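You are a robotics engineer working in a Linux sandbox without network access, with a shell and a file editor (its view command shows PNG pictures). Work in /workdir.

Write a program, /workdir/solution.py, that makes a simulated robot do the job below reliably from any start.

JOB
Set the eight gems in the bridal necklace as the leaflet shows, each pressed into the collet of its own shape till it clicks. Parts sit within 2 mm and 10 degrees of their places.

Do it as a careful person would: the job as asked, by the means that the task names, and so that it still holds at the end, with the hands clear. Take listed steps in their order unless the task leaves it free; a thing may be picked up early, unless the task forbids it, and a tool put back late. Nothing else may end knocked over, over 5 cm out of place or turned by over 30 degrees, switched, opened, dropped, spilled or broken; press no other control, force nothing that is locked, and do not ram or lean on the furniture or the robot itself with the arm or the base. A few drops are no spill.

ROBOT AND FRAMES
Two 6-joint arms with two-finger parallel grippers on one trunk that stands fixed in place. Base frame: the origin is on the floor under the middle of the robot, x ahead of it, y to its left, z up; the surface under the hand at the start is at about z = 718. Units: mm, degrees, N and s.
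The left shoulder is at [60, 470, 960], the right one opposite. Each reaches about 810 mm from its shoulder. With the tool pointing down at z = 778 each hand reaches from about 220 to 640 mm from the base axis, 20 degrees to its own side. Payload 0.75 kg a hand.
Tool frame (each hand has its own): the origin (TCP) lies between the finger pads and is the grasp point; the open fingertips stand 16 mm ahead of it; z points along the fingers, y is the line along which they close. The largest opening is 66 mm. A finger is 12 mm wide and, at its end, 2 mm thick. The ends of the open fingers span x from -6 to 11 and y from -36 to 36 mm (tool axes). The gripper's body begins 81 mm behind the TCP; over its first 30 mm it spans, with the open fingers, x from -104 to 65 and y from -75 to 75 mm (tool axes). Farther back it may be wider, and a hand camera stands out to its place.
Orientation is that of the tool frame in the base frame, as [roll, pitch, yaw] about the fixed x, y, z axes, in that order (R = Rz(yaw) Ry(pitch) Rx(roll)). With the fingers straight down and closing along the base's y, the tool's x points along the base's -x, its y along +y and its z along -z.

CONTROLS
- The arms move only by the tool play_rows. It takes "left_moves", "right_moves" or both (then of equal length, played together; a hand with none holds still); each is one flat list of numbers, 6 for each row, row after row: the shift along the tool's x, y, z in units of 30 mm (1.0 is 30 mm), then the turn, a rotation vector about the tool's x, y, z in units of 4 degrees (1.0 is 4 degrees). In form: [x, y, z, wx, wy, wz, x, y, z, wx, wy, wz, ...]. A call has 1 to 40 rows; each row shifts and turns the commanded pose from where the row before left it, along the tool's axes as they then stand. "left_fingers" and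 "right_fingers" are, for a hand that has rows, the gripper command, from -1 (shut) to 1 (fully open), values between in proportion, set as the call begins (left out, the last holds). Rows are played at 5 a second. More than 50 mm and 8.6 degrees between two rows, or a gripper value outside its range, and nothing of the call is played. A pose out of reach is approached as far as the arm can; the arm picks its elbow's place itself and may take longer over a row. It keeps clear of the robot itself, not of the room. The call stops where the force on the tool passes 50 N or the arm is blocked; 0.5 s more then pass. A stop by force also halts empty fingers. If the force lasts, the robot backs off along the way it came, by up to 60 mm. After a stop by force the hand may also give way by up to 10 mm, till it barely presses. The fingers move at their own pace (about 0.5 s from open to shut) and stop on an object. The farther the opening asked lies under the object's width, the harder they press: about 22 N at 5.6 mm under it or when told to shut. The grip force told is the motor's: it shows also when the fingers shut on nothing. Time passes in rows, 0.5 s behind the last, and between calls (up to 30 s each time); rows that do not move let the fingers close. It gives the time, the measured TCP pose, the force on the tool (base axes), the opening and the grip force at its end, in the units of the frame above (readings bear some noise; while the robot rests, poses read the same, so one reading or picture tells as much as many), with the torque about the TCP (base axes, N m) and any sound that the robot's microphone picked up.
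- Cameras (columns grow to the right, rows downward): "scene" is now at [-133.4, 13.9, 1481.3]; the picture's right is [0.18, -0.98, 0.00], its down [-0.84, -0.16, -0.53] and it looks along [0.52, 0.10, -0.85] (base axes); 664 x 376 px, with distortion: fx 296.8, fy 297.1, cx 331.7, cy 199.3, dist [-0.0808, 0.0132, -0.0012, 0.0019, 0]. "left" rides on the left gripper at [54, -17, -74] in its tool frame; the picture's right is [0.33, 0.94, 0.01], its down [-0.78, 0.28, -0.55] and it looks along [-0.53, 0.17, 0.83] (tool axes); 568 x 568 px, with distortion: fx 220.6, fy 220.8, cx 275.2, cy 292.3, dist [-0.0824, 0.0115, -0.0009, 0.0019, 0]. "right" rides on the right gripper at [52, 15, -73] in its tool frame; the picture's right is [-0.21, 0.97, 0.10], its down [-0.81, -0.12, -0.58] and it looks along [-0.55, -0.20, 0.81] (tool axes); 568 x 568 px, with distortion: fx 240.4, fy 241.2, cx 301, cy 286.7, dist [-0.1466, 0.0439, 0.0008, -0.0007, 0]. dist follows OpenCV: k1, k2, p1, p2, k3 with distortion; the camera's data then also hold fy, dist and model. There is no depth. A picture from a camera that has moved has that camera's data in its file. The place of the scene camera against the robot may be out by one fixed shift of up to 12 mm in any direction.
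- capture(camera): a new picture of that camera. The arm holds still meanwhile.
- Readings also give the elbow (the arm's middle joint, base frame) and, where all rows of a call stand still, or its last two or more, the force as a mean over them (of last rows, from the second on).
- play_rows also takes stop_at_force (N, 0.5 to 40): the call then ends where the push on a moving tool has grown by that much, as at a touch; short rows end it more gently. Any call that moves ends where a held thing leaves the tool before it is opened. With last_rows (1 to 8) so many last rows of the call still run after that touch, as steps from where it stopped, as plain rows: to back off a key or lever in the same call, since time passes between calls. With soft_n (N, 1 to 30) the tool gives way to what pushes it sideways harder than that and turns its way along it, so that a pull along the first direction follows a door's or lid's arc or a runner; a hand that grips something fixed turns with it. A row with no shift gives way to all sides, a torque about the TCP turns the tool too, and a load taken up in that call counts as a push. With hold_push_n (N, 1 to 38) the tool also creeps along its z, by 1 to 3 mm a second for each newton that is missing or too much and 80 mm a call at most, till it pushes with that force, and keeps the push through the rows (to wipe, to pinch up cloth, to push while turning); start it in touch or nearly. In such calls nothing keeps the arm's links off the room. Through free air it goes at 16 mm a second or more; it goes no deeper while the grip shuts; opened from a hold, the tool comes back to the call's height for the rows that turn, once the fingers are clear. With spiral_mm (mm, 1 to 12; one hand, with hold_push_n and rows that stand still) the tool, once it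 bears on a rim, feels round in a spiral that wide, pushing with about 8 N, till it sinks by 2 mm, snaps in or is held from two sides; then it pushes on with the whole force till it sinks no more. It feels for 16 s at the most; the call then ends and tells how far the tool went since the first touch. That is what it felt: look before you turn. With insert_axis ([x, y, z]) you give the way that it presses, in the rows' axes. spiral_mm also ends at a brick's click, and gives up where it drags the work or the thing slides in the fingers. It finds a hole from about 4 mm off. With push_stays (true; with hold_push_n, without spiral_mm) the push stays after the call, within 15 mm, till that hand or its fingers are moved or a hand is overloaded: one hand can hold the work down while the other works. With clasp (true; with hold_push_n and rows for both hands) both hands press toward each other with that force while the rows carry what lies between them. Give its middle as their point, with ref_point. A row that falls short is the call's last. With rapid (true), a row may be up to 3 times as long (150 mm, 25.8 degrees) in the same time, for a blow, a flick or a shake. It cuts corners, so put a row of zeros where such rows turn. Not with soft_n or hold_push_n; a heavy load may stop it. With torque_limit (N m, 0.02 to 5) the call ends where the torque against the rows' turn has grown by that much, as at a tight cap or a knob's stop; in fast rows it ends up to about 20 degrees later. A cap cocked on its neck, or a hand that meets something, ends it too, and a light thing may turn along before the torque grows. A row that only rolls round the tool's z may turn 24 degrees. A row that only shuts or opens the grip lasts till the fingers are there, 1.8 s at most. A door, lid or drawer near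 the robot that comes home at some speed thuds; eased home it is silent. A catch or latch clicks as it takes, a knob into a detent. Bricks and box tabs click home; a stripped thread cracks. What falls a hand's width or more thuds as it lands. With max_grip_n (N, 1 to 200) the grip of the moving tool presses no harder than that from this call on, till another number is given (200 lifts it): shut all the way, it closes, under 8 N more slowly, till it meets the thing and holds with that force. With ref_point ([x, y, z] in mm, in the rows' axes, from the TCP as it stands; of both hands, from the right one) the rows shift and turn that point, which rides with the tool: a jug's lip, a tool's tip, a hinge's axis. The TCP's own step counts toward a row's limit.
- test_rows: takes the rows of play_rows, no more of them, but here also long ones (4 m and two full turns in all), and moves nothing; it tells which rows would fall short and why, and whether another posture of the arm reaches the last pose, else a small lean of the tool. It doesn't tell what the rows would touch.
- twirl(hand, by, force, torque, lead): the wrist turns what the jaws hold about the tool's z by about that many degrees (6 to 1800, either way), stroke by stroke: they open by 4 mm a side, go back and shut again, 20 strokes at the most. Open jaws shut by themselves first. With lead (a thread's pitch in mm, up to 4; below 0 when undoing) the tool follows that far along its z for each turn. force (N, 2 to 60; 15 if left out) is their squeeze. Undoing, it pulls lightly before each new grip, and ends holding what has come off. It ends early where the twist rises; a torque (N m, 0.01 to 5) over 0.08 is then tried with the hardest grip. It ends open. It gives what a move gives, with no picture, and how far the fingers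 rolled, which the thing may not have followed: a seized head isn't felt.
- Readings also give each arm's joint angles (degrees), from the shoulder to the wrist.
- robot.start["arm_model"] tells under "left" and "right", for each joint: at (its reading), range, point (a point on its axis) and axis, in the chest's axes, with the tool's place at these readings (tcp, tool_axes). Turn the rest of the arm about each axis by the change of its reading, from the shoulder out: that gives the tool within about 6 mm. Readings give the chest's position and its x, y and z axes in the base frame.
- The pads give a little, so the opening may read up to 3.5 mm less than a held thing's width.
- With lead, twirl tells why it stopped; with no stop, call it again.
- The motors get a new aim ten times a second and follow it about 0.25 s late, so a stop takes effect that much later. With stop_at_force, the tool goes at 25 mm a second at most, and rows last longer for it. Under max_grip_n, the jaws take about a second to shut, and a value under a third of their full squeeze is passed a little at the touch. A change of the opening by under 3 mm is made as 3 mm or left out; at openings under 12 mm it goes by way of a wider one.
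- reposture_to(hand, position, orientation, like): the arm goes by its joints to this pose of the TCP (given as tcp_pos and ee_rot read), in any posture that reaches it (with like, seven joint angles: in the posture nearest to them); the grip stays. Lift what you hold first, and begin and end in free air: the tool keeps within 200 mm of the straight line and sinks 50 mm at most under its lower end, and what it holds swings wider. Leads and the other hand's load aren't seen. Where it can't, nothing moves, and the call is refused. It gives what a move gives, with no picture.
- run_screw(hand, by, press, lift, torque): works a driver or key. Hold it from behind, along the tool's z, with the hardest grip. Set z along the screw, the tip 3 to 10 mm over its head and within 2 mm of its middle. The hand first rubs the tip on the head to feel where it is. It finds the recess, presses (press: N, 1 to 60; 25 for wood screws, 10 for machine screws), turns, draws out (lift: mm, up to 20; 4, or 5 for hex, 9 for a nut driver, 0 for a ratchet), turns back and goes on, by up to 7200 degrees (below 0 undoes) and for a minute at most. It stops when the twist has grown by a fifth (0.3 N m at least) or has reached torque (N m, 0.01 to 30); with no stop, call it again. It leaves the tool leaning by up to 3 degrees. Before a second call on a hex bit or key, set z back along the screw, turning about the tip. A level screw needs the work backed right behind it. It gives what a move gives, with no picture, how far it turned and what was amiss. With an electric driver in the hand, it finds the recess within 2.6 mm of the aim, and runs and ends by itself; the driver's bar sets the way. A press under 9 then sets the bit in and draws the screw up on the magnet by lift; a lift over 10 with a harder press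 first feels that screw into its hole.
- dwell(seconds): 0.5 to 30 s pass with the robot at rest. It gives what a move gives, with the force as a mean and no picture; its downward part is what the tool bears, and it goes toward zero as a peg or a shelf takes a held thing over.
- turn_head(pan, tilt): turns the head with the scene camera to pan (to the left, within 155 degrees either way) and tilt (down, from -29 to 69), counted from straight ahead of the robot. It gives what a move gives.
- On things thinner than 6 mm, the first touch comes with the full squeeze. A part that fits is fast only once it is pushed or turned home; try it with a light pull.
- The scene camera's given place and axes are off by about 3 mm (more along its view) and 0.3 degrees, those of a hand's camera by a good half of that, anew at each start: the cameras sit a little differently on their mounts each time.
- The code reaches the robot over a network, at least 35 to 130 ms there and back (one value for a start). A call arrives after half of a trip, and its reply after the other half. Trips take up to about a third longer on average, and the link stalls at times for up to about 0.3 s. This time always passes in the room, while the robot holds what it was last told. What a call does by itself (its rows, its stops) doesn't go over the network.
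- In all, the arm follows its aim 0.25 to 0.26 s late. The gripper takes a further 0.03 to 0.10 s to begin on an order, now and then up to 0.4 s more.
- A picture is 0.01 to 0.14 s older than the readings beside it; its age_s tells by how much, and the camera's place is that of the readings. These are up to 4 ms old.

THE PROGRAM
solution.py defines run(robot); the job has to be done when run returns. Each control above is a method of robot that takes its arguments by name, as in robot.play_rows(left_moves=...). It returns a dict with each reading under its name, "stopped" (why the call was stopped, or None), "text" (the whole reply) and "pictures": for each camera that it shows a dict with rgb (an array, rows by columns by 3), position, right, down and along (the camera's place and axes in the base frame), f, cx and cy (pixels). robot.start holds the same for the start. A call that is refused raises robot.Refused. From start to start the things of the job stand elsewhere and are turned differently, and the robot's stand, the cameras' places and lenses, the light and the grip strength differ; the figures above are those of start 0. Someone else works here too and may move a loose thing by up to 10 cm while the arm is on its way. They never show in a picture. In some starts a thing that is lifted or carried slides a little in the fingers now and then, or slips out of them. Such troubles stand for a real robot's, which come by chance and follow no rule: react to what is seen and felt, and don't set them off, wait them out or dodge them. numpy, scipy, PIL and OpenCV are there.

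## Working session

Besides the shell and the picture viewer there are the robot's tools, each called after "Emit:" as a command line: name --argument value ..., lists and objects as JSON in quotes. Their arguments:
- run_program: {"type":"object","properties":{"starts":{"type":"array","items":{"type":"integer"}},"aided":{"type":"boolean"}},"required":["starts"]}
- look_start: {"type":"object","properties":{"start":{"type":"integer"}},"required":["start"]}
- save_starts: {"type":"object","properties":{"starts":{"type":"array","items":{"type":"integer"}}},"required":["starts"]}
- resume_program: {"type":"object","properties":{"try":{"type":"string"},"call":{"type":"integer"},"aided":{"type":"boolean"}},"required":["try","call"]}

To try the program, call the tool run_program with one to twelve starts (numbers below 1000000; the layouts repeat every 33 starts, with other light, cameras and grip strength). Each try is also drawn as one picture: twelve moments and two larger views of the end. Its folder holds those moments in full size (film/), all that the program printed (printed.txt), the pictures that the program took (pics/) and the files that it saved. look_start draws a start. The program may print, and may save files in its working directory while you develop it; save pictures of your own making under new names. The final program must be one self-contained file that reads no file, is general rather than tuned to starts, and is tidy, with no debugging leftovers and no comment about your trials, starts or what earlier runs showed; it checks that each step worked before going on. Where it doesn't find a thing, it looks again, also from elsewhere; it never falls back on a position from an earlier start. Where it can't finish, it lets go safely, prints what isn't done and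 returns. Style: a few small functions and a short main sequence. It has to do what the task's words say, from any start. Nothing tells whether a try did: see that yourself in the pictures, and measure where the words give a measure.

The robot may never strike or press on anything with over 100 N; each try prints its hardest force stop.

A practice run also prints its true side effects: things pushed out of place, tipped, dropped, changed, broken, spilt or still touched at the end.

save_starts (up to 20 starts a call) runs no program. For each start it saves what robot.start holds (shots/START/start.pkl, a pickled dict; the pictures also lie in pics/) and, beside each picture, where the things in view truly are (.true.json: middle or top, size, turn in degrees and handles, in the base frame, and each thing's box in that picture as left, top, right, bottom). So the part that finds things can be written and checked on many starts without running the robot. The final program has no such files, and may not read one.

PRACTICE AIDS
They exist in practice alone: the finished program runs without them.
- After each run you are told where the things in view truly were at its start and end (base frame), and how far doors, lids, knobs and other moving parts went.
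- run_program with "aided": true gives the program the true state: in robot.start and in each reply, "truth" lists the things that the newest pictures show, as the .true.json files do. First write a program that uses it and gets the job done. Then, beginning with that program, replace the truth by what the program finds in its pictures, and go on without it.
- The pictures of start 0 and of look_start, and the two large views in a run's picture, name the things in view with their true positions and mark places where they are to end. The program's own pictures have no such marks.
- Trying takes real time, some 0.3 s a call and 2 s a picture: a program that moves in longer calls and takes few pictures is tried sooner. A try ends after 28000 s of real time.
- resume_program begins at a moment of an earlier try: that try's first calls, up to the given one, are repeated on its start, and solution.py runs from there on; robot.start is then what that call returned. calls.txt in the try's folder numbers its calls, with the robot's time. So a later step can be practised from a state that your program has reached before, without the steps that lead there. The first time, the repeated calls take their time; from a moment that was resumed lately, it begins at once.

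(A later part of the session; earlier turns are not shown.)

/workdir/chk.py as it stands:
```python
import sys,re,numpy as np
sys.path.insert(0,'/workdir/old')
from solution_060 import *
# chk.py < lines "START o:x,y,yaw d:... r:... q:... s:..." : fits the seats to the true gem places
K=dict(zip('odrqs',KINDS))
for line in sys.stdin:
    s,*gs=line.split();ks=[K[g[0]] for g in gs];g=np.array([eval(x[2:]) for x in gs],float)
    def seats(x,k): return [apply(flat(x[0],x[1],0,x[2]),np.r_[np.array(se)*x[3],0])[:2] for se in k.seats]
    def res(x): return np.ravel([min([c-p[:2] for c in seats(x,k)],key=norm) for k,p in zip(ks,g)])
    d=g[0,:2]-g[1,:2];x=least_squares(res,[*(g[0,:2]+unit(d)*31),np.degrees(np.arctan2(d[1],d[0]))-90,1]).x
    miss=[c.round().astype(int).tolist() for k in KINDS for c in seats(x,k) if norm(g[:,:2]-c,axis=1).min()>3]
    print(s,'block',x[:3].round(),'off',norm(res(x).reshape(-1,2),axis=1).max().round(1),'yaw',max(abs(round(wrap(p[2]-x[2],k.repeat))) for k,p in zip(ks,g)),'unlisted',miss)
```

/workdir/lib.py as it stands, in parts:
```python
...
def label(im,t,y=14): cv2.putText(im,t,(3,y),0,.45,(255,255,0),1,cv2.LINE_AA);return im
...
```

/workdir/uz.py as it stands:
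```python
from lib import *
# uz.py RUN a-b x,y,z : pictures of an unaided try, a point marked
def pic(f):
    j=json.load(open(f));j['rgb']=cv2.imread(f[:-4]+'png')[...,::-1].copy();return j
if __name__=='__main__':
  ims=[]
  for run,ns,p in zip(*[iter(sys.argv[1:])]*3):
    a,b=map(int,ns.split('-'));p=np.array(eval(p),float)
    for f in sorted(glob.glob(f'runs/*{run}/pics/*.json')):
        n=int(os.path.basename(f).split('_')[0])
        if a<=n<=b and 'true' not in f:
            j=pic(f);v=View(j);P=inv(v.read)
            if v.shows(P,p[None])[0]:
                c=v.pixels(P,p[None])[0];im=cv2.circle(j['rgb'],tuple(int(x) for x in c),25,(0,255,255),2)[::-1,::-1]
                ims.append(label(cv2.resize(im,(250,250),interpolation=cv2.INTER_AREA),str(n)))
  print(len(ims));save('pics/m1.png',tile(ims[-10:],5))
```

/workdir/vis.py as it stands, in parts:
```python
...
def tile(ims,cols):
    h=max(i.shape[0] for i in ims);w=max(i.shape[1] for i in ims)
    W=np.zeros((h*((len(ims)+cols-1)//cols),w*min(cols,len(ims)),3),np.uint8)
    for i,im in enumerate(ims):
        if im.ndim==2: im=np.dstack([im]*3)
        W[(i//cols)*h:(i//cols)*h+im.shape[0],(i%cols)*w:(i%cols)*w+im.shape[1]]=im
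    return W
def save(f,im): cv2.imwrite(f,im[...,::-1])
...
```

Emit:
run_program --starts '[903837,760299,117683,220705,988198,482028,296410,983228,752091,631779,500732,140249]'

```text
start 903837: the program ran to its end; ended at 686 s after 386 calls; force stops 0; side effects: none; picture: runs/060_start903837/film.png
truly, at the start (base frame, mm): oval gem middle [507.0, 188.0, 724.0], turned 64.0 degrees; drop gem middle [440.0, -264.0, 724.0], turned 7.0 degrees; round gem middle [440.0, 281.0, 724.0], turned -122.0 degrees; round gem middle [580.0, 188.0, 724.0], turned 172.0 degrees; square gem middle [513.0, -144.0, 724.0], turned -154.0 degrees; square gem middle [590.0, 116.0, 724.0], turned 71.0 degrees; small round gem middle [381.0, -196.0, 724.0], turned -145.0 degrees; small round gem middle [264.0, -181.0, 724.0], turned -171.0 degrees; necklace setting block middle [427.0, 39.0, 733.0], turned -93.0 degrees; leaflet middle [773.0, -60.0, 860.0], turned -101.0 degrees; scrap tray middle [494.0, 484.0, 733.0], turned -43.0 degrees
truly, at the end (base frame, mm): oval gem middle [402.0, 40.0, 751.0], turned -94.0 degrees; drop gem middle [358.0, 42.0, 751.0], turned -93.0 degrees; round gem middle [409.0, 2.0, 751.0], turned -121.0 degrees; round gem middle [413.0, 77.0, 751.0], turned 117.0 degrees; square gem middle [430.0, -26.0, 751.0], turned -92.0 degrees; square gem middle [437.0, 102.0, 751.0], turned -3.0 degrees; small round gem middle [458.0, -41.0, 751.0], turned 177.0 degrees; small round gem middle [467.0, 115.0, 751.0], turned 147.0 degrees; scrap tray middle [494.0, 484.0, 733.0], turned -43.0 degrees; necklace setting block middle [432.0, 38.0, 733.0], turned -93.0 degrees
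All eight gems are set.

start 760299: the program ran to its end; ended at 842 s after 446 calls; force stops 0; side effects: none; picture: runs/060_start760299/film.png
truly, at the start (base frame, mm): oval gem middle [322.0, 145.0, 716.0], turned -48.0 degrees; drop gem middle [405.0, -195.0, 716.0], turned 7.0 degrees; round gem middle [560.0, 76.0, 716.0], turned 53.0 degrees; round gem middle [380.0, -266.0, 716.0], turned 152.0 degrees; square gem middle [290.0, -359.0, 716.0], turned 61.0 degrees; square gem middle [579.0, -64.0, 716.0], turned -116.0 degrees; small round gem middle [515.0, 168.0, 716.0], turned -139.0 degrees; small round gem middle [287.0, -167.0, 716.0], turned -74.0 degrees; necklace setting block middle [428.0, -21.0, 726.0], turned -85.0 degrees; scrap tray middle [494.0, 508.0, 725.0], turned -116.0 degrees
truly, at the end (base frame, mm): oval gem middle [403.0, -24.0, 744.0], turned 95.0 degrees; drop gem middle [360.0, -28.0, 744.0], turned -86.0 degrees; round gem middle [409.0, 15.0, 744.0], turned 123.0 degrees; round gem middle [416.0, -61.0, 744.0], turned -84.0 degrees; square gem middle [429.0, 43.0, 744.0], turned 5.0 degrees; square gem middle [441.0, -85.0, 744.0], turned -84.0 degrees; small round gem middle [456.0, 60.0, 744.0], turned -175.0 degrees; small round gem middle [471.0, -96.0, 744.0], turned -24.0 degrees; scrap tray middle [494.0, 508.0, 725.0], turned -116.0 degrees; onyx clock case middle [354.0, 715.0, 744.0], turned -85.0 degrees
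All eight gems are set.

start 117683: the program ran to its end; ended at 496 s after 282 calls; force stops 0; side effects: none; picture: runs/060_start117683/film.png
truly, at the start (base frame, mm): oval gem middle [340.0, 236.0, 732.0], turned 173.0 degrees; drop gem middle [526.0, 90.0, 732.0], turned -141.0 degrees; round gem middle [470.0, -229.0, 732.0], turned 82.0 degrees; round gem middle [478.0, 117.0, 732.0], turned -78.0 degrees; square gem middle [552.0, -70.0, 732.0], turned -26.0 degrees; square gem middle [383.0, -254.0, 732.0], turned -107.0 degrees; small round gem middle [322.0, -276.0, 732.0], turned 95.0 degrees; small round gem middle [254.0, 30.0, 732.0], turned 26.0 degrees; necklace setting block middle [394.0, -62.0, 741.0], turned -87.0 degrees; leaflet middle [727.0, -80.0, 865.0], turned -90.0 degrees
truly, at the end (base frame, mm): oval gem middle [366.0, -66.0, 758.0], turned -86.0 degrees; drop gem middle [324.0, -69.0, 758.0], turned -86.0 degrees; round gem middle [377.0, -102.0, 758.0], turned -87.0 degrees; round gem middle [373.0, -29.0, 758.0], turned -117.0 degrees; square gem middle [394.0, -2.0, 758.0], turned -84.0 degrees; square gem middle [401.0, -127.0, 758.0], turned -177.0 degrees; small round gem middle [430.0, -139.0, 758.0], turned 1.0 degrees; small round gem middle [421.0, 14.0, 758.0], turned -119.0 degrees; scrap tray middle [474.0, 441.0, 739.0], turned -56.0 degrees; knurled dome nut middle [300.0, 658.0, 791.0], turned -94.0 degrees; minute hand middle [320.0, 657.0, 781.0], turned -94.0 degrees; hour hand middle [312.0, 658.0, 772.0], turned -94.0 degrees; knurled ring nut middle [300.0, 658.0, 763.0], turned -94.0 degrees; stained dial middle [300.0, 658.0, 764.0], turned -94.0 degrees; onyx clock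 case middle [294.0, 659.0, 758.0], turned -94.0 degrees; necklace setting block middle [395.0, -64.0, 741.0], turned -87.0 degrees
All eight gems are set.

start 220705: the program ran to its end; ended at 718 s after 404 calls; force stops 0; side effects: none; picture: runs/060_start220705/film.png
truly, at the start (base frame, mm): oval gem middle [418.0, -203.0, 725.0], turned -85.0 degrees; drop gem middle [440.0, 291.0, 725.0], turned 79.0 degrees; round gem middle [324.0, 117.0, 725.0], turned 157.0 degrees; round gem middle [519.0, -171.0, 725.0], turned 0.0 degrees; square gem middle [421.0, -64.0, 725.0], turned -89.0 degrees; square gem middle [452.0, 442.0, 725.0], turned -142.0 degrees; small round gem middle [609.0, -64.0, 725.0], turned -47.0 degrees; small round gem middle [468.0, 351.0, 725.0], turned -26.0 degrees; necklace setting block middle [481.0, 130.0, 735.0], turned -79.0 degrees
truly, at the end (base frame, mm): round gem middle [477.0, 84.0, 755.0], turned 70.0 degrees; square gem middle [506.0, 60.0, 755.0], turned 102.0 degrees; small round gem middle [539.0, 51.0, 755.0], turned 38.0 degrees; scrap tray middle [412.0, 630.0, 734.0], turned -64.0 degrees; necklace setting block middle [491.0, 128.0, 735.0], turned -79.0 degrees
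All eight gems are set.

start 988198: the program ran to its end; ended at 689 s after 391 calls; force stops 0; side effects: none; picture: runs/060_start988198/film.png
truly, at the start (base frame, mm): oval gem middle [331.0, 199.0, 723.0], turned -78.0 degrees; drop gem middle [426.0, 211.0, 723.0], turned 64.0 degrees; round gem middle [328.0, -364.0, 723.0], turned -2.0 degrees; round gem middle [546.0, -265.0, 723.0], turned -19.0 degrees; square gem middle [407.0, -328.0, 723.0], turned 123.0 degrees; square gem middle [383.0, 121.0, 723.0], turned -8.0 degrees; small round gem middle [353.0, 89.0, 723.0], turned 80.0 degrees; small round gem middle [451.0, -282.0, 723.0], turned -49.0 degrees; necklace setting block middle [501.0, -36.0, 733.0], turned -111.0 degrees; scrap tray middle [460.0, 421.0, 731.0], turned -123.0 degrees
truly, at the end (base frame, mm): oval gem middle [481.0, -32.0, 753.0], turned 67.0 degrees; drop gem middle [437.0, -15.0, 753.0], turned -111.0 degrees; round gem middle [505.0, 3.0, 753.0], turned -111.0 degrees; round gem middle [475.0, -74.0, 753.0], turned 10.0 degrees; square gem middle [487.0, -110.0, 753.0], turned 67.0 degrees; square gem middle [539.0, 20.0, 753.0], turned 68.0 degrees; small round gem middle [574.0, 23.0, 753.0], turned 9.0 degrees; small round gem middle [511.0, -136.0, 753.0], turned 69.0 degrees; scrap tray middle [460.0, 421.0, 731.0], turned -123.0 degrees; stained dial middle [472.0, 700.0, 755.0], turned -85.0 degrees; onyx clock case middle [466.0, 699.0, 749.0], turned -85.0 degrees
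All eight gems are set.

start 482028: the program ran to its end; ended at 707 s after 412 calls; force stops 0; side effects: none; picture: runs/060_start482028/film.png
truly, at the start (base frame, mm): oval gem middle [387.0, -347.0, 717.0], turned 177.0 degrees; drop gem middle [511.0, 92.0, 717.0], turned 144.0 degrees; round gem middle [261.0, 276.0, 717.0], turned -70.0 degrees; round gem middle [305.0, -158.0, 717.0], turned 27.0 degrees; square gem middle [434.0, -145.0, 717.0], turned -49.0 degrees; square gem middle [426.0, 181.0, 717.0], turned 86.0 degrees; small round gem middle [465.0, -194.0, 717.0], turned -134.0 degrees; small round gem middle [235.0, 39.0, 717.0], turned 89.0 degrees; necklace setting block middle [370.0, 17.0, 727.0], turned -90.0 degrees; leaflet middle [695.0, 3.0, 836.0], turned -108.0 degrees
truly, at the end (base frame, mm): oval gem middle [337.0, 15.0, 746.0], turned -89.0 degrees; drop gem middle [291.0, 15.0, 746.0], turned -90.0 degrees; round gem middle [346.0, 55.0, 746.0], turned -122.0 degrees; round gem middle [347.0, -25.0, 746.0], turned 30.0 degrees; square gem middle [371.0, -53.0, 746.0], turned -1.0 degrees; square gem middle [370.0, 83.0, 746.0], turned -2.0 degrees; small round gem middle [401.0, -67.0, 746.0], turned 61.0 degrees; small round gem middle [401.0, 98.0, 746.0], turned 60.0 degrees; scrap tray middle [491.0, 538.0, 726.0], turned -96.0 degrees; necklace setting block middle [368.0, 15.0, 727.0], turned -90.0 degrees
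All eight gems are set.

start 296410: the program ran to its end; ended at 653 s after 376 calls; force stops 0; side effects: none; picture: runs/060_start296410/film.png
truly, at the start (base frame, mm): oval gem middle [294.0, 245.0, 729.0], turned 151.0 degrees; drop gem middle [443.0, 213.0, 729.0], turned -98.0 degrees; round gem middle [562.0, 256.0, 729.0], turned 32.0 degrees; round gem middle [631.0, 46.0, 729.0], turned 107.0 degrees; square gem middle [498.0, -225.0, 729.0], turned -47.0 degrees; square gem middle [575.0, 179.0, 729.0], turned 31.0 degrees; small round gem middle [530.0, -141.0, 729.0], turned 88.0 degrees; necklace setting block middle [451.0, 64.0, 739.0], turned -81.0 degrees; scrap tray middle [449.0, 525.0, 737.0], turned -121.0 degrees
truly, at the end (base frame, mm): oval gem middle [413.0, 51.0, 757.0], turned -77.0 degrees; drop gem middle [370.0, 42.0, 757.0], turned -78.0 degrees; round gem middle [414.0, 91.0, 757.0], turned -167.0 degrees; round gem middle [430.0, 15.0, 757.0], turned 162.0 degrees; square gem middle [459.0, -6.0, 757.0], turned 11.0 degrees; square gem middle [431.0, 122.0, 757.0], turned -78.0 degrees; small round gem middle [457.0, 142.0, 757.0], turned 71.0 degrees; small round gem middle [491.0, -14.0, 757.0], turned -164.0 degrees; scrap tray middle [449.0, 525.0, 737.0], turned -121.0 degrees; necklace setting block middle [443.0, 58.0, 739.0], turned -78.0 degrees
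All eight gems are set.

start 983228: the program ran to its end; ended at 831 s after 445 calls; force stops 0; side effects: none; picture: runs/060_start983228/film.png
truly, at the start (base frame, mm): drop gem middle [550.0, 157.0, 721.0], turned -131.0 degrees; round gem middle [426.0, 105.0, 721.0], turned 90.0 degrees; round gem middle [640.0, 247.0, 721.0], turned 0.0 degrees; square gem middle [333.0, -266.0, 721.0], turned 83.0 degrees; square gem middle [509.0, 181.0, 721.0], turned -148.0 degrees; small round gem middle [484.0, -262.0, 721.0], turned -83.0 degrees; small round gem middle [411.0, -257.0, 721.0], turned 60.0 degrees; necklace setting block middle [518.0, -28.0, 731.0], turned -122.0 degrees; leaflet middle [776.0, -157.0, 853.0], turned -123.0 degrees
truly, at the end (base frame, mm): oval gem middle [491.0, -10.0, 751.0], turned -122.0 degrees; drop gem middle [451.0, 15.0, 751.0], turned -122.0 degrees; round gem middle [478.0, -50.0, 751.0], turned 175.0 degrees; round gem middle [522.0, 20.0, 751.0], turned -32.0 degrees; square gem middle [558.0, 31.0, 751.0], turned -122.0 degrees; square gem middle [484.0, -88.0, 751.0], turned 59.0 degrees; small round gem middle [503.0, -117.0, 751.0], turned -120.0 degrees; small round gem middle [593.0, 27.0, 751.0], turned -120.0 degrees
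All eight gems are set.

start 752091: the program ran to its end; ended at 697 s after 390 calls; force stops 0; side effects: none; picture: runs/060_start752091/film.png
truly, at the start (base frame, mm): oval gem middle [274.0, 194.0, 719.0], turned 14.0 degrees; drop gem middle [477.0, 289.0, 719.0], turned -13.0 degrees; round gem middle [556.0, 82.0, 719.0], turned 49.0 degrees; round gem middle [348.0, -66.0, 719.0], turned 33.0 degrees; square gem middle [353.0, -129.0, 719.0], turned -123.0 degrees; square gem middle [438.0, 369.0, 719.0], turned -7.0 degrees; small round gem middle [221.0, -63.0, 719.0], turned -28.0 degrees; small round gem middle [542.0, 43.0, 719.0], turned 160.0 degrees; necklace setting block middle [396.0, 73.0, 728.0], turned -103.0 degrees; scrap tray middle [589.0, 461.0, 728.0], turned -109.0 degrees; leaflet middle [723.0, 28.0, 848.0], turned -92.0 degrees
truly, at the end (base frame, mm): oval gem middle [379.0, 78.0, 745.0], turned -100.0 degrees; drop gem middle [338.0, 85.0, 745.0], turned -100.0 degrees; round gem middle [394.0, 112.0, 745.0], turned -9.0 degrees; round gem middle [382.0, 40.0, 745.0], turned -8.0 degrees; square gem middle [399.0, 11.0, 745.0], turned -10.0 degrees; square gem middle [420.0, 133.0, 745.0], turned -99.0 degrees; small round gem middle [424.0, -7.0, 745.0], turned -105.0 degrees; small round gem middle [450.0, 141.0, 745.0], turned 83.0 degrees; necklace setting block middle [408.0, 73.0, 728.0], turned -100.0 degrees
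All eight gems are set.

start 631779: the program ran to its end; ended at 632 s after 338 calls; force stops 0; side effects: none; picture: runs/060_start631779/film.png
truly, at the start (base frame, mm): oval gem middle [543.0, -249.0, 725.0], turned -34.0 degrees; drop gem middle [455.0, 173.0, 725.0], turned 54.0 degrees; round gem middle [498.0, 120.0, 725.0], turned 68.0 degrees; round gem middle [423.0, -258.0, 725.0], turned 53.0 degrees; square gem middle [287.0, 191.0, 725.0], turned -124.0 degrees; square gem middle [507.0, -295.0, 725.0], turned -62.0 degrees; small round gem middle [450.0, -216.0, 725.0], turned -42.0 degrees; small round gem middle [371.0, 117.0, 725.0], turned 177.0 degrees; necklace setting block middle [453.0, -42.0, 734.0], turned -88.0 degrees; leaflet middle [722.0, 36.0, 850.0], turned -98.0 degrees; scrap tray middle [510.0, 497.0, 732.0], turned -74.0 degrees
truly, at the end (base frame, mm): oval gem middle [422.0, -43.0, 752.0], turned -86.0 degrees; drop gem middle [379.0, -45.0, 752.0], turned -87.0 degrees; round gem middle [430.0, -5.0, 752.0], turned 32.0 degrees; round gem middle [433.0, -81.0, 752.0], turned -117.0 degrees; square gem middle [451.0, 22.0, 752.0], turned -88.0 degrees; square gem middle [456.0, -106.0, 752.0], turned -179.0 degrees; small round gem middle [486.0, -119.0, 752.0], turned 92.0 degrees; small round gem middle [480.0, 37.0, 752.0], turned 90.0 degrees; scrap tray middle [510.0, 497.0, 732.0], turned -74.0 degrees
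All eight gems are set.

start 500732: the program ran to its end; ended at 563 s after 326 calls; force stops 0; side effects: none; picture: runs/060_start500732/film.png
truly, at the start (base frame, mm): oval gem middle [500.0, 362.0, 732.0], turned -162.0 degrees; drop gem middle [313.0, 314.0, 732.0], turned 41.0 degrees; round gem middle [390.0, -232.0, 732.0], turned -128.0 degrees; square gem middle [544.0, -91.0, 732.0], turned 28.0 degrees; square gem middle [357.0, -134.0, 732.0], turned -142.0 degrees; small round gem middle [571.0, 117.0, 732.0], turned 130.0 degrees; small round gem middle [500.0, 232.0, 732.0], turned 33.0 degrees; necklace setting block middle [391.0, 112.0, 742.0], turned -75.0 degrees; scrap tray middle [377.0, 639.0, 740.0], turned -135.0 degrees
truly, at the end (base frame, mm): oval gem middle [363.0, 98.0, 761.0], turned 103.0 degrees; drop gem middle [320.0, 86.0, 761.0], turned -74.0 degrees; round gem middle [362.0, 139.0, 761.0], turned -164.0 degrees; round gem middle [384.0, 63.0, 761.0], turned -44.0 degrees; square gem middle [414.0, 43.0, 761.0], turned 106.0 degrees; square gem middle [377.0, 172.0, 761.0], turned 106.0 degrees; small round gem middle [402.0, 194.0, 761.0], turned -46.0 degrees; small round gem middle [447.0, 38.0, 761.0], turned 70.0 degrees; necklace setting block middle [393.0, 107.0, 742.0], turned -74.0 degrees; scrap tray middle [377.0, 639.0, 740.0], turned -135.0 degrees
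All eight gems are set.

start 140249: the program ran to its end; ended at 787 s after 435 calls; force stops 0; side effects: none; picture: runs/060_start140249/film.png
truly, at the start (base frame, mm): oval gem middle [567.0, -195.0, 730.0], turned -127.0 degrees; drop gem middle [387.0, 134.0, 730.0], turned -42.0 degrees; round gem middle [556.0, -264.0, 730.0], turned -89.0 degrees; round gem middle [454.0, -266.0, 730.0], turned 172.0 degrees; square gem middle [523.0, -236.0, 730.0], turned -125.0 degrees; square gem middle [424.0, 190.0, 730.0], turned -95.0 degrees; small round gem middle [295.0, 146.0, 730.0], turned -68.0 degrees; small round gem middle [416.0, 281.0, 730.0], turned 171.0 degrees; necklace setting block middle [466.0, -61.0, 739.0], turned -39.0 degrees; leaflet middle [766.0, 10.0, 852.0], turned -105.0 degrees
truly, at the end (base frame, mm): oval gem middle [448.0, -85.0, 757.0], turned 139.0 degrees; drop gem middle [422.0, -118.0, 757.0], turned -38.0 degrees; round gem middle [425.0, -56.0, 757.0], turned -10.0 degrees; round gem middle [482.0, -101.0, 757.0], turned 51.0 degrees; square gem middle [419.0, -23.0, 757.0], turned -128.0 degrees; square gem middle [515.0, -100.0, 757.0], turned -129.0 degrees; small round gem middle [426.0, 7.0, 757.0], turned -6.0 degrees; small round gem middle [543.0, -86.0, 757.0], turned 110.0 degrees; scrap tray middle [503.0, 415.0, 738.0], turned -53.0 degrees; stained dial middle [448.0, 668.0, 761.0], turned -69.0 degrees; onyx clock case middle [442.0, 666.0, 756.0], turned -69.0 degrees; necklace setting block middle [466.0, -63.0, 739.0], turned -39.0 degrees
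All eight gems are set.
```

```bash
cd /workdir && export OMP_NUM_THREADS=1; cmp solution.py old/solution_060.py && echo same; python chk.py <<'E'
903837 o:402,40,-94 d:358,42,-93 r:409,2,-121 r:413,77,117 q:430,-26,-92 q:437,102,-3 s:458,-41,177 s:467,115,147
760299 o:403,-24,95 d:360,-28,-86 r:409,15,123 r:416,-61,-84 q:429,43,5 q:441,-85,-84 s:456,60,-175 s:471,-96,-24
117683 o:366,-66,-86 d:324,-69,-86 r:377,-102,-87 r:373,-29,-117 q:394,-2,-84 q:401,-127,-177 s:430,-139,1 s:421,14,-119
988198 o:481,-32,67 d:437,-15,-111 r:505,3,-111 r:475,-74,10 q:487,-110,67 q:539,20,68 s:574,23,9 s:511,-136,69
482028 o:337,15,-89 d:291,15,-90 r:346,55,-122 r:347,-25,30 q:371,-53,-1 q:370,83,-2 s:401,-67,61 s:401,98,60
296410 o:413,51,-77 d:370,42,-78 r:414,91,-167 r:430,15,162 q:459,-6,11 q:431,122,-78 s:457,142,71 s:491,-14,-164
983228 o:491,-10,-122 d:451,15,-122 r:478,-50,175 r:522,20,-32 q:558,31,-122 q:484,-88,59 s:503,-117,-120 s:593,27,-120
752091 o:379,78,-100 d:338,85,-100 r:394,112,-9 r:382,40,-8 q:399,11,-10 q:420,133,-99 s:424,-7,-105 s:450,141,83
631779 o:422,-43,-86 d:379,-45,-87 r:430,-5,32 r:433,-81,-117 q:451,22,-88 q:456,-106,-179 s:486,-119,92 s:480,37,90
500732 o:363,98,103 d:320,86,-74 r:362,139,-164 r:384,63,-44 q:414,43,106 q:377,172,106 s:402,194,-46 s:447,38,70
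140249 o:448,-85,139 d:422,-118,-38 r:425,-56,-10 r:482,-101,51 q:419,-23,-128 q:515,-100,-129 s:426,7,-6 s:543,-86,110
E
python - <<'E'
from uz import *
d='runs/060_start220705'
fs=sorted([f for f in glob.glob(d+'/pics/*.json') if 'true' not in f],key=lambda f:int(os.path.basename(f).split('_')[0]))[-12:]
save('pics/m2.png',tile([label(cv2.resize(pic(f)['rgb'][::-1,::-1].copy(),(300,300),interpolation=cv2.INTER_AREA),os.path.basename(f)[:5]) for f in fs],4))
E
```

```text
same
903837 block [432.  38. -93.] off 0.6 yaw 2 unlisted []
760299 block [433. -21. -85.] off 0.4 yaw 2 unlisted []
117683 block [395. -64. -87.] off 0.7 yaw 3 unlisted []
988198 block [ 511.  -44. -112.] off 0.6 yaw 2 unlisted []
482028 block [369.  15. -90.] off 0.5 yaw 2 unlisted []
296410 block [443.  58. -78.] off 0.6 yaw 4 unlisted []
983228 block [ 519.  -27. -122.] off 0.4 yaw 3 unlisted []
752091 block [ 408.   72. -100.] off 0.5 yaw 5 unlisted []
631779 block [452. -42. -88.] off 0.5 yaw 2 unlisted []
500732 block [394. 107. -74.] off 0.5 yaw 6 unlisted []
140249 block [466. -63. -39.] off 0.4 yaw 3 unlisted []
```

View /workdir/pics/m2.png

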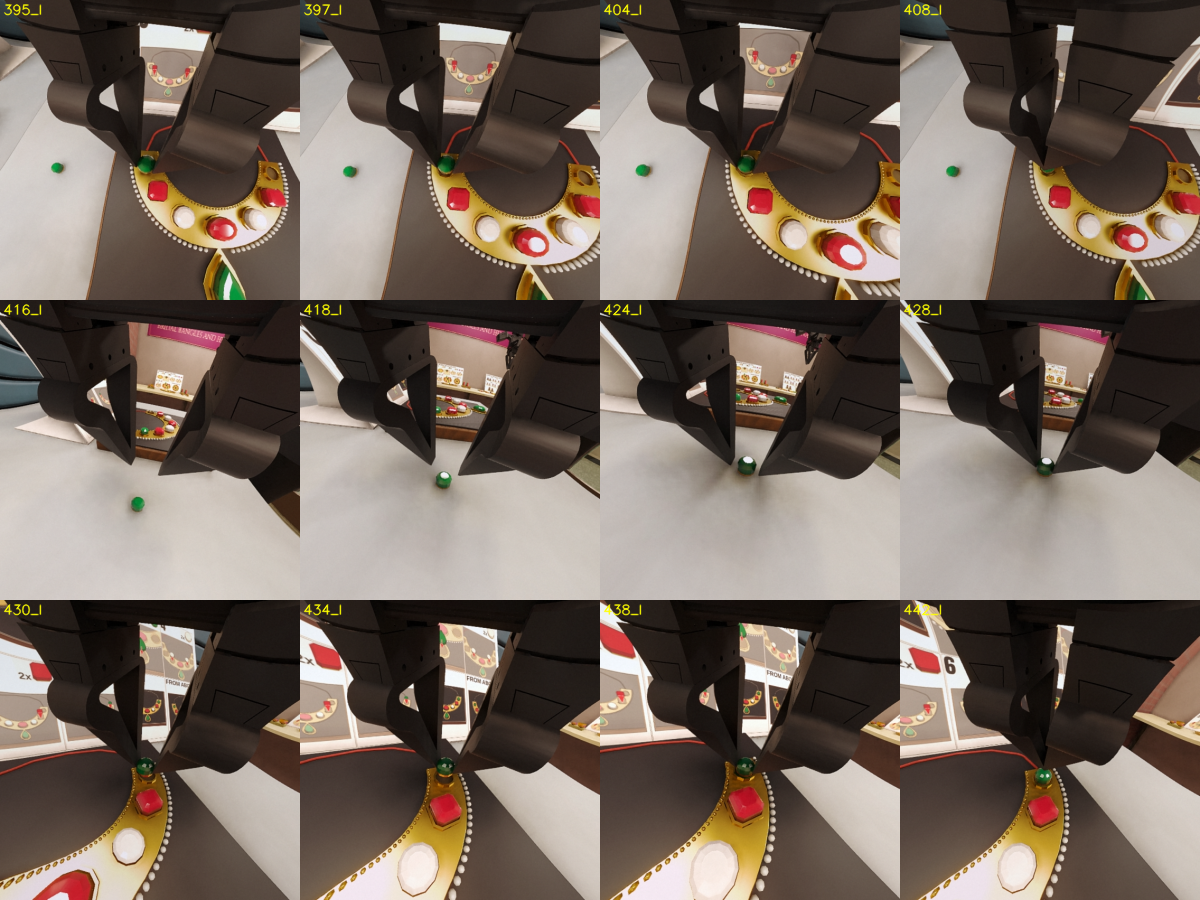

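Emit:
run_program --starts '[294890,677038,229572,580848,629497,136099,448564,741167,678524,965696,755896]'

```text
start 294890: the program ran to its end; ended at 530 s after 307 calls; force stops 0; side effects: none; picture: runs/061_start294890/film.png
truly, at the start (base frame, mm): oval gem middle [426.0, -324.0, 725.0], turned 20.0 degrees; drop gem middle [306.0, 126.0, 725.0], turned -65.0 degrees; round gem middle [550.0, -156.0, 725.0], turned -164.0 degrees; round gem middle [419.0, -380.0, 725.0], turned -84.0 degrees; square gem middle [500.0, 12.0, 725.0], turned 45.0 degrees; square gem middle [451.0, 72.0, 725.0], turned -131.0 degrees; small round gem middle [267.0, 76.0, 725.0], turned 88.0 degrees; small round gem middle [395.0, 166.0, 725.0], turned 175.0 degrees; necklace setting block middle [364.0, -81.0, 733.0], turned -87.0 degrees
truly, at the end (base frame, mm): oval gem middle [337.0, -85.0, 751.0], turned 94.0 degrees; drop gem middle [296.0, -88.0, 751.0], turned -87.0 degrees; round gem middle [344.0, -48.0, 751.0], turned 4.0 degrees; round gem middle [349.0, -121.0, 751.0], turned -27.0 degrees; square gem middle [372.0, -145.0, 751.0], turned -175.0 degrees; square gem middle [364.0, -21.0, 751.0], turned -176.0 degrees; small round gem middle [391.0, -6.0, 751.0], turned -174.0 degrees; scrap tray middle [453.0, 359.0, 733.0], turned -91.0 degrees; necklace setting block middle [366.0, -83.0, 733.0], turned -86.0 degrees; onyx clock case middle [276.0, 691.0, 750.0], turned -59.0 degrees
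All eight gems are set.

start 677038: the program ran to its end; ended at 712 s after 387 calls; force stops 0; side effects: none; picture: runs/061_start677038/film.png
truly, at the start (base frame, mm): oval gem middle [476.0, 176.0, 728.0], turned -148.0 degrees; drop gem middle [536.0, 184.0, 728.0], turned 180.0 degrees; round gem middle [376.0, -198.0, 728.0], turned -11.0 degrees; round gem middle [434.0, -335.0, 728.0], turned 81.0 degrees; square gem middle [331.0, 94.0, 728.0], turned 33.0 degrees; square gem middle [661.0, -95.0, 728.0], turned -178.0 degrees; small round gem middle [659.0, -211.0, 728.0], turned 54.0 degrees; small round gem middle [522.0, -249.0, 728.0], turned 17.0 degrees; necklace setting block middle [496.0, -46.0, 738.0], turned -78.0 degrees; scrap tray middle [425.0, 465.0, 734.0], turned -64.0 degrees
truly, at the end (base frame, mm): oval gem middle [464.0, -53.0, 758.0], turned 103.0 degrees; drop gem middle [417.0, -63.0, 758.0], turned -78.0 degrees; round gem middle [482.0, -91.0, 758.0], turned -168.0 degrees; round gem middle [465.0, -10.0, 758.0], turned 161.0 degrees; square gem middle [483.0, 24.0, 758.0], turned -77.0 degrees; square gem middle [513.0, -115.0, 758.0], turned -79.0 degrees; small round gem middle [547.0, -123.0, 758.0], turned 130.0 degrees; small round gem middle [511.0, 45.0, 758.0], turned 42.0 degrees; scrap tray middle [425.0, 465.0, 734.0], turned -64.0 degrees; stained dial middle [344.0, 678.0, 760.0], turned -78.0 degrees; onyx clock case middle [337.0, 677.0, 755.0], turned -78.0 degrees
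All eight gems are set.

start 229572: the program ran to its end; ended at 525 s after 289 calls; force stops 0; side effects: none; picture: runs/061_start229572/film.png
truly, at the start (base frame, mm): oval gem middle [553.0, -328.0, 722.0], turned 173.0 degrees; drop gem middle [501.0, -288.0, 722.0], turned 32.0 degrees; round gem middle [404.0, 62.0, 722.0], turned 150.0 degrees; round gem middle [445.0, 127.0, 722.0], turned 144.0 degrees; square gem middle [321.0, 140.0, 722.0], turned -178.0 degrees; square gem middle [497.0, 76.0, 722.0], turned 153.0 degrees; small round gem middle [322.0, -300.0, 722.0], turned 81.0 degrees; small round gem middle [403.0, -363.0, 722.0], turned 162.0 degrees; necklace setting block middle [451.0, -108.0, 732.0], turned -79.0 degrees; scrap tray middle [479.0, 332.0, 729.0], turned -130.0 degrees
truly, at the end (base frame, mm): oval gem middle [422.0, -117.0, 751.0], turned 101.0 degrees; drop gem middle [378.0, -125.0, 751.0], turned -79.0 degrees; round gem middle [439.0, -153.0, 751.0], turned 158.0 degrees; round gem middle [424.0, -76.0, 751.0], turned -140.0 degrees; square gem middle [468.0, -176.0, 751.0], turned -170.0 degrees; square gem middle [442.0, -44.0, 751.0], turned 101.0 degrees; small round gem middle [500.0, -184.0, 751.0], turned 69.0 degrees; small round gem middle [468.0, -24.0, 751.0], turned -106.0 degrees; stained dial middle [290.0, 569.0, 754.0], turned -92.0 degrees; onyx clock case middle [284.0, 569.0, 749.0], turned -92.0 degrees; scrap tray middle [479.0, 332.0, 729.0], turned -130.0 degrees; necklace setting block middle [453.0, -110.0, 732.0], turned -79.0 degrees
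All eight gems are set.

start 580848: the program ran to its end; ended at 651 s after 358 calls; force stops 0; side effects: none; picture: runs/061_start580848/film.png
truly, at the start (base frame, mm): oval gem middle [300.0, -86.0, 728.0], turned -43.0 degrees; drop gem middle [396.0, -160.0, 728.0], turned -122.0 degrees; round gem middle [585.0, 51.0, 728.0], turned -6.0 degrees; round gem middle [256.0, -25.0, 728.0], turned -143.0 degrees; square gem middle [239.0, -229.0, 728.0], turned 52.0 degrees; square gem middle [562.0, 269.0, 728.0], turned 134.0 degrees; small round gem middle [345.0, 272.0, 728.0], turned -143.0 degrees; small round gem middle [610.0, 143.0, 728.0], turned 126.0 degrees; necklace setting block middle [438.0, 91.0, 738.0], turned -104.0 degrees
truly, at the end (base frame, mm): oval gem middle [407.0, 105.0, 756.0], turned 77.0 degrees; drop gem middle [364.0, 118.0, 756.0], turned -107.0 degrees; round gem middle [427.0, 140.0, 756.0], turned -77.0 degrees; round gem middle [405.0, 66.0, 756.0], turned 134.0 degrees; square gem middle [456.0, 159.0, 756.0], turned 72.0 degrees; square gem middle [420.0, 33.0, 756.0], turned -106.0 degrees; small round gem middle [444.0, 11.0, 756.0], turned 130.0 degrees; small round gem middle [489.0, 165.0, 756.0], turned -14.0 degrees; necklace setting block middle [436.0, 97.0, 738.0], turned -106.0 degrees
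All eight gems are set.

start 629497: the program ran to its end; ended at 678 s after 383 calls; force stops 0; side effects: none; picture: runs/061_start629497/film.png
truly, at the start (base frame, mm): oval gem middle [358.0, 110.0, 728.0], turned -14.0 degrees; drop gem middle [459.0, 136.0, 728.0], turned -80.0 degrees; round gem middle [428.0, 80.0, 728.0], turned 173.0 degrees; round gem middle [307.0, -372.0, 728.0], turned 96.0 degrees; square gem middle [414.0, -289.0, 728.0], turned -121.0 degrees; square gem middle [458.0, -279.0, 728.0], turned -42.0 degrees; small round gem middle [481.0, 86.0, 728.0], turned 89.0 degrees; necklace setting block middle [394.0, -94.0, 738.0], turned -104.0 degrees; leaflet middle [718.0, -277.0, 863.0], turned -105.0 degrees; scrap tray middle [546.0, 364.0, 735.0], turned -144.0 degrees
truly, at the end (base frame, mm): oval gem middle [361.0, -91.0, 758.0], turned 77.0 degrees; drop gem middle [315.0, -80.0, 758.0], turned -104.0 degrees; round gem middle [380.0, -53.0, 758.0], turned -103.0 degrees; round gem middle [361.0, -133.0, 758.0], turned -73.0 degrees; square gem middle [411.0, -31.0, 758.0], turned 166.0 degrees; square gem middle [378.0, -167.0, 758.0], turned -13.0 degrees; small round gem middle [406.0, -189.0, 758.0], turned -73.0 degrees; small round gem middle [445.0, -23.0, 758.0], turned 19.0 degrees; necklace setting block middle [393.0, -99.0, 738.0], turned -104.0 degrees; scrap tray middle [546.0, 364.0, 735.0], turned -144.0 degrees
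All eight gems are set.

start 136099: the program ran to its end; ended at 561 s after 341 calls; force stops 0; side effects: none; picture: runs/061_start136099/film.png
truly, at the start (base frame, mm): oval gem middle [370.0, 212.0, 734.0], turned -157.0 degrees; drop gem middle [634.0, -398.0, 734.0], turned -122.0 degrees; round gem middle [390.0, -317.0, 734.0], turned -72.0 degrees; round gem middle [566.0, -275.0, 734.0], turned 124.0 degrees; square gem middle [512.0, 162.0, 734.0], turned 102.0 degrees; square gem middle [438.0, 224.0, 734.0], turned -150.0 degrees; small round gem middle [400.0, -387.0, 734.0], turned 92.0 degrees; small round gem middle [482.0, 219.0, 734.0], turned -73.0 degrees; necklace setting block middle [492.0, -53.0, 743.0], turned -82.0 degrees; scrap tray middle [486.0, 379.0, 742.0], turned -113.0 degrees; leaflet middle [741.0, 66.0, 859.0], turned -80.0 degrees
truly, at the end (base frame, mm): oval gem middle [467.0, -61.0, 762.0], turned -82.0 degrees; drop gem middle [422.0, -67.0, 762.0], turned -83.0 degrees; round gem middle [471.0, -21.0, 762.0], turned -21.0 degrees; round gem middle [482.0, -99.0, 762.0], turned 38.0 degrees; square gem middle [491.0, 10.0, 762.0], turned 98.0 degrees; square gem middle [509.0, -123.0, 762.0], turned 6.0 degrees; small round gem middle [541.0, -133.0, 762.0], turned -141.0 degrees; small round gem middle [519.0, 28.0, 762.0], turned -49.0 degrees; scrap tray middle [486.0, 379.0, 742.0], turned -113.0 degrees; stained dial middle [437.0, 630.0, 764.0], turned -140.0 degrees; onyx clock case middle [433.0, 635.0, 759.0], turned -140.0 degrees
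All eight gems are set.

start 448564: the program ran to its end; ended at 546 s after 311 calls; force stops 0; side effects: none; picture: runs/061_start448564/film.png
truly, at the start (base frame, mm): oval gem middle [462.0, 175.0, 724.0], turned -98.0 degrees; drop gem middle [405.0, 287.0, 724.0], turned 45.0 degrees; round gem middle [257.0, 198.0, 724.0], turned -117.0 degrees; round gem middle [282.0, -272.0, 724.0], turned 9.0 degrees; square gem middle [292.0, -232.0, 724.0], turned -121.0 degrees; square gem middle [305.0, 309.0, 724.0], turned -109.0 degrees; small round gem middle [376.0, -183.0, 724.0], turned 101.0 degrees; small round gem middle [350.0, -276.0, 724.0], turned -71.0 degrees; necklace setting block middle [369.0, 5.0, 734.0], turned -96.0 degrees; scrap tray middle [426.0, 496.0, 732.0], turned -118.0 degrees
truly, at the end (base frame, mm): oval gem middle [338.0, 8.0, 754.0], turned 87.0 degrees; drop gem middle [290.0, 13.0, 754.0], turned -96.0 degrees; round gem middle [352.0, 48.0, 754.0], turned -95.0 degrees; round gem middle [344.0, -34.0, 754.0], turned 118.0 degrees; square gem middle [365.0, -65.0, 754.0], turned 175.0 degrees; square gem middle [380.0, 75.0, 754.0], turned -96.0 degrees; small round gem middle [395.0, -83.0, 754.0], turned -129.0 degrees; small round gem middle [413.0, 86.0, 754.0], turned -120.0 degrees; scrap tray middle [426.0, 496.0, 732.0], turned -118.0 degrees
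All eight gems are set.

start 741167: the program ran to its end; ended at 634 s after 371 calls; force stops 0; side effects: none; picture: runs/061_start741167/film.png
truly, at the start (base frame, mm): oval gem middle [340.0, -262.0, 731.0], turned -48.0 degrees; drop gem middle [457.0, 98.0, 731.0], turned -57.0 degrees; round gem middle [489.0, 244.0, 731.0], turned -180.0 degrees; round gem middle [398.0, 112.0, 731.0], turned -9.0 degrees; square gem middle [411.0, -241.0, 731.0], turned 39.0 degrees; square gem middle [203.0, -289.0, 731.0], turned 19.0 degrees; small round gem middle [600.0, -327.0, 731.0], turned 148.0 degrees; necklace setting block middle [395.0, -43.0, 740.0], turned -98.0 degrees
truly, at the end (base frame, mm): oval gem middle [367.0, -37.0, 758.0], turned 77.0 degrees; drop gem middle [325.0, -31.0, 758.0], turned -99.0 degrees; round gem middle [370.0, -75.0, 758.0], turned 50.0 degrees; round gem middle [381.0, -2.0, 758.0], turned -38.0 degrees; square gem middle [388.0, -104.0, 758.0], turned -99.0 degrees; square gem middle [407.0, 20.0, 758.0], turned -98.0 degrees; small round gem middle [437.0, 29.0, 758.0], turned 140.0 degrees; small round gem middle [413.0, -121.0, 758.0], turned 176.0 degrees; scrap tray middle [547.0, 395.0, 739.0], turned -76.0 degrees; necklace setting block middle [395.0, -42.0, 740.0], turned -99.0 degrees; stained dial middle [503.0, 689.0, 760.0], turned -98.0 degrees; onyx clock case middle [498.0, 690.0, 755.0], turned -98.0 degrees
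All eight gems are set.

start 678524: the program ran to its end; ended at 625 s after 353 calls; force stops 0; side effects: none; picture: runs/061_start678524/film.png
truly, at the start (base frame, mm): drop gem middle [440.0, -368.0, 727.0], turned -1.0 degrees; round gem middle [391.0, 174.0, 727.0], turned 48.0 degrees; round gem middle [276.0, -376.0, 727.0], turned 150.0 degrees; square gem middle [271.0, 55.0, 727.0], turned 87.0 degrees; square gem middle [389.0, -310.0, 727.0], turned 53.0 degrees; small round gem middle [455.0, 43.0, 727.0], turned -36.0 degrees; small round gem middle [481.0, -360.0, 727.0], turned 167.0 degrees; necklace setting block middle [398.0, -153.0, 736.0], turned -98.0 degrees; scrap tray middle [591.0, 327.0, 735.0], turned -122.0 degrees
truly, at the end (base frame, mm): oval gem middle [372.0, -147.0, 755.0], turned -98.0 degrees; drop gem middle [327.0, -141.0, 755.0], turned -100.0 degrees; round gem middle [376.0, -188.0, 755.0], turned 21.0 degrees; round gem middle [388.0, -110.0, 755.0], turned 172.0 degrees; square gem middle [395.0, -219.0, 755.0], turned -99.0 degrees; square gem middle [415.0, -86.0, 755.0], turned -10.0 degrees; small round gem middle [447.0, -76.0, 755.0], turned 49.0 degrees; small round gem middle [423.0, -237.0, 755.0], turned 53.0 degrees; necklace setting block middle [403.0, -152.0, 736.0], turned -99.0 degrees; onyx clock case middle [484.0, 625.0, 750.0], turned -58.0 degrees; scrap tray middle [591.0, 327.0, 735.0], turned -122.0 degrees
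All eight gems are set.

start 965696: the program ran to its end; ended at 677 s after 362 calls; force stops 0; side effects: none; picture: runs/061_start965696/film.png
truly, at the start (base frame, mm): oval gem middle [320.0, 179.0, 719.0], turned -119.0 degrees; drop gem middle [436.0, -329.0, 719.0], turned 4.0 degrees; round gem middle [306.0, 270.0, 719.0], turned 159.0 degrees; round gem middle [197.0, 163.0, 719.0], turned -126.0 degrees; square gem middle [399.0, -296.0, 719.0], turned -97.0 degrees; square gem middle [189.0, 292.0, 719.0], turned 152.0 degrees; small round gem middle [594.0, -132.0, 719.0], turned 119.0 degrees; small round gem middle [491.0, -211.0, 719.0], turned -152.0 degrees; necklace setting block middle [423.0, 25.0, 729.0], turned -57.0 degrees; scrap tray middle [243.0, 492.0, 728.0], turned -100.0 degrees; leaflet middle [755.0, 131.0, 836.0], turned -56.0 degrees
truly, at the end (base frame, mm): oval gem middle [410.0, 3.0, 747.0], turned 126.0 degrees; drop gem middle [374.0, -22.0, 747.0], turned -55.0 degrees; round gem middle [396.0, 39.0, 747.0], turned -83.0 degrees; round gem middle [439.0, -23.0, 747.0], turned 34.0 degrees; square gem middle [473.0, -32.0, 747.0], turned 34.0 degrees; square gem middle [399.0, 74.0, 747.0], turned -146.0 degrees; small round gem middle [415.0, 102.0, 747.0], turned 64.0 degrees; small round gem middle [505.0, -26.0, 747.0], turned -87.0 degrees; scrap tray middle [243.0, 492.0, 728.0], turned -100.0 degrees
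All eight gems are set.

start 755896: the program ran to its end; ended at 630 s after 362 calls; force stops 0; side effects: none; picture: runs/061_start755896/film.png
truly, at the start (base frame, mm): oval gem middle [482.0, 223.0, 730.0], turned 38.0 degrees; drop gem middle [234.0, -264.0, 730.0], turned -149.0 degrees; round gem middle [522.0, 126.0, 730.0], turned -53.0 degrees; round gem middle [286.0, -339.0, 730.0], turned -13.0 degrees; square gem middle [625.0, 203.0, 730.0], turned 175.0 degrees; square gem middle [411.0, 130.0, 730.0], turned -172.0 degrees; small round gem middle [562.0, -213.0, 730.0], turned 50.0 degrees; small round gem middle [392.0, -234.0, 730.0], turned 105.0 degrees; necklace setting block middle [434.0, -66.0, 740.0], turned -100.0 degrees
truly, at the end (base frame, mm): oval gem middle [401.0, -60.0, 759.0], turned -99.0 degrees; drop gem middle [355.0, -52.0, 759.0], turned -100.0 degrees; round gem middle [417.0, -22.0, 759.0], turned 169.0 degrees; round gem middle [403.0, -101.0, 759.0], turned -71.0 degrees; square gem middle [422.0, -133.0, 759.0], turned -9.0 degrees; square gem middle [446.0, 1.0, 759.0], turned 79.0 degrees; small round gem middle [479.0, 10.0, 759.0], turned 21.0 degrees; small round gem middle [450.0, -153.0, 759.0], turned -172.0 degrees; necklace setting block middle [432.0, -66.0, 740.0], turned -100.0 degrees
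All eight gems are set.
```

```bash
cd /workdir && cmp solution.py old/solution_060.py && echo same && wc -l solution.py && ls && cat chk.py && cat endcheck.py
```

```text
same
1582 solution.py
an1.py
an2.py
ba0.py
ba1.py
ba2.py
br.sh
build.py
bz.py
carve.py
chk.py
closeups.py
ctx.sh
cu.py
dev
dg.sh
dv.py
e.py
ed.py
endcheck.py
endv.py
ex.py
ex2.py
exams.pkl
exs.py
fin.py
fz.py
gemposes.pkl
gz.py
hd.py
hist.py
jl.py
kin.py
lay.py
lay2.py
laydist.pkl
leaf.py
lib.py
mont.py
near.pkl
o1.txt
o2.txt
old
pa.py
par.pkl
pics
poses0.pkl
probe.py
pv.py
r2.py
rect0.py
rp.py
runs
sh.py
shots
solution.py
src
start0
startblock.pkl
sv.py
sz.py
t1.py
t10.py
t11.py
t12.py
t13.py
t14.py
t15.py
t16.py
t2.py
t20.py
t21.py
t22.py
t23.py
t24.py
t25.py
t26.py
t27.py
t28.py
t29.py
t3.py
t30.py
t31.py
t32.py
t33.py
t34.py
t35.py
t36.py
t37.py
t38.py
t39.py
t4.py
t40.py
t41.py
t42.py
t43.py
t44.py
t45.py
t46.py
t47.py
t48.py
t49.py
t5.py
t50.py
t51.py
t52.py
t53.py
t54.py
t55.py
t56.py
t57.py
t58.py
t59.py
t6.py
t60.py
t61.py
t62.py
t63.py
t64.py
t65.py
t66.py
t67.py
t68.py
t69.py
t7.py
t70.py
t71.py
t72.py
t73.py
t74.py
t75.py
t76.py
t77.py
t78.py
t79.py
t8.py
t80.py
t81.py
t82.py
t83.py
t9.py
tab.py
tab.txt
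tr.sh
track.py
uz.py
velvet.pkl
vis.py
yaws.pkl
import sys,re,numpy as np
sys.path.insert(0,'/workdir/old')
from solution_060 import *
# chk.py < lines "START o:x,y,yaw d:... r:... q:... s:..." : fits the seats to the true gem places
K=dict(zip('odrqs',KINDS))
for line in sys.stdin:
    s,*gs=line.split();ks=[K[g[0]] for g in gs];g=np.array([eval(x[2:]) for x in gs],float)
    def seats(x,k): return [apply(flat(x[0],x[1],0,x[2]),np.r_[np.array(se)*x[3],0])[:2] for se in k.seats]
    def res(x): return np.ravel([min([c-p[:2] for c in seats(x,k)],key=norm) for k,p in zip(ks,g)])
    d=g[0,:2]-g[1,:2];x=least_squares(res,[*(g[0,:2]+unit(d)*31),np.degrees(np.arctan2(d[1],d[0]))-90,1]).x
    miss=[c.round().astype(int).tolist() for k in KINDS for c in seats(x,k) if norm(g[:,:2]-c,axis=1).min()>3]
    print(s,'block',x[:3].round(),'off',norm(res(x).reshape(-1,2),axis=1).max().round(1),'yaw',max(abs(round(wrap(p[2]-x[2],k.repeat))) for k,p in zip(ks,g)),'unlisted',miss)
from uz import *
ims=[]
for run,p in zip(sys.argv[1::2],sys.argv[2::2]):
    d=glob.glob(f'runs/*{run}')[0];p=np.array(eval(p),float);k=[]
    for f in sorted([f for f in glob.glob(d+'/pics/*.json') if 'true' not in f],key=lambda f:-int(os.path.basename(f).split('_')[0]))[:30]:
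        j=pic(f);v=View(j);P=inv(v.read);c=v.pixels(P,p[None])[0]
        if v.shows(P,p[None])[0] and len(k)<4:
            im=crop(j['rgb'],np.clip(c,60,508),60,1.6,False)[::-1,::-1].copy()
            if np.ptp(im[60:130,60:130].astype(int),axis=2).mean()>35: k.append(label(im,run+' '+os.path.basename(f)[:3]))
    ims+=k
save('pics/m1.png',tile(ims,4))
```

```bash
cd /workdir && grep -nE "open\(|pickle|imwrite|np\.save|truth|import os|start [0-9]|TODO|debug" solution.py | head -20; python -m py_compile solution.py && echo compiles; ls -t tries 2>/dev/null | head -30
```

```text
compiles
```

```bash
cd /workdir && ls -dt runs/* | head -24; d=$(ls -d runs/*294890*); ls $d; tail -5 $d/printed.txt; python endcheck.py 294890 401,-157,751
```

```text
runs/061_start677038
runs/061_start965696
runs/061_start741167
runs/061_start755896
runs/061_start580848
runs/061_start629497
runs/061_start294890
runs/061_start678524
runs/061_start448564
runs/061_start229572
runs/061_start136099
runs/060_start760299
runs/060_start983228
runs/060_start140249
runs/060_start752091
runs/060_start903837
runs/060_start296410
runs/060_start988198
runs/060_start631779
runs/060_start482028
runs/060_start220705
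runs/060_start500732
runs/060_start117683
runs/059_start5001
calls.txt
film
film.png
pics
printed.txt
solution.py
All eight gems are set.
```

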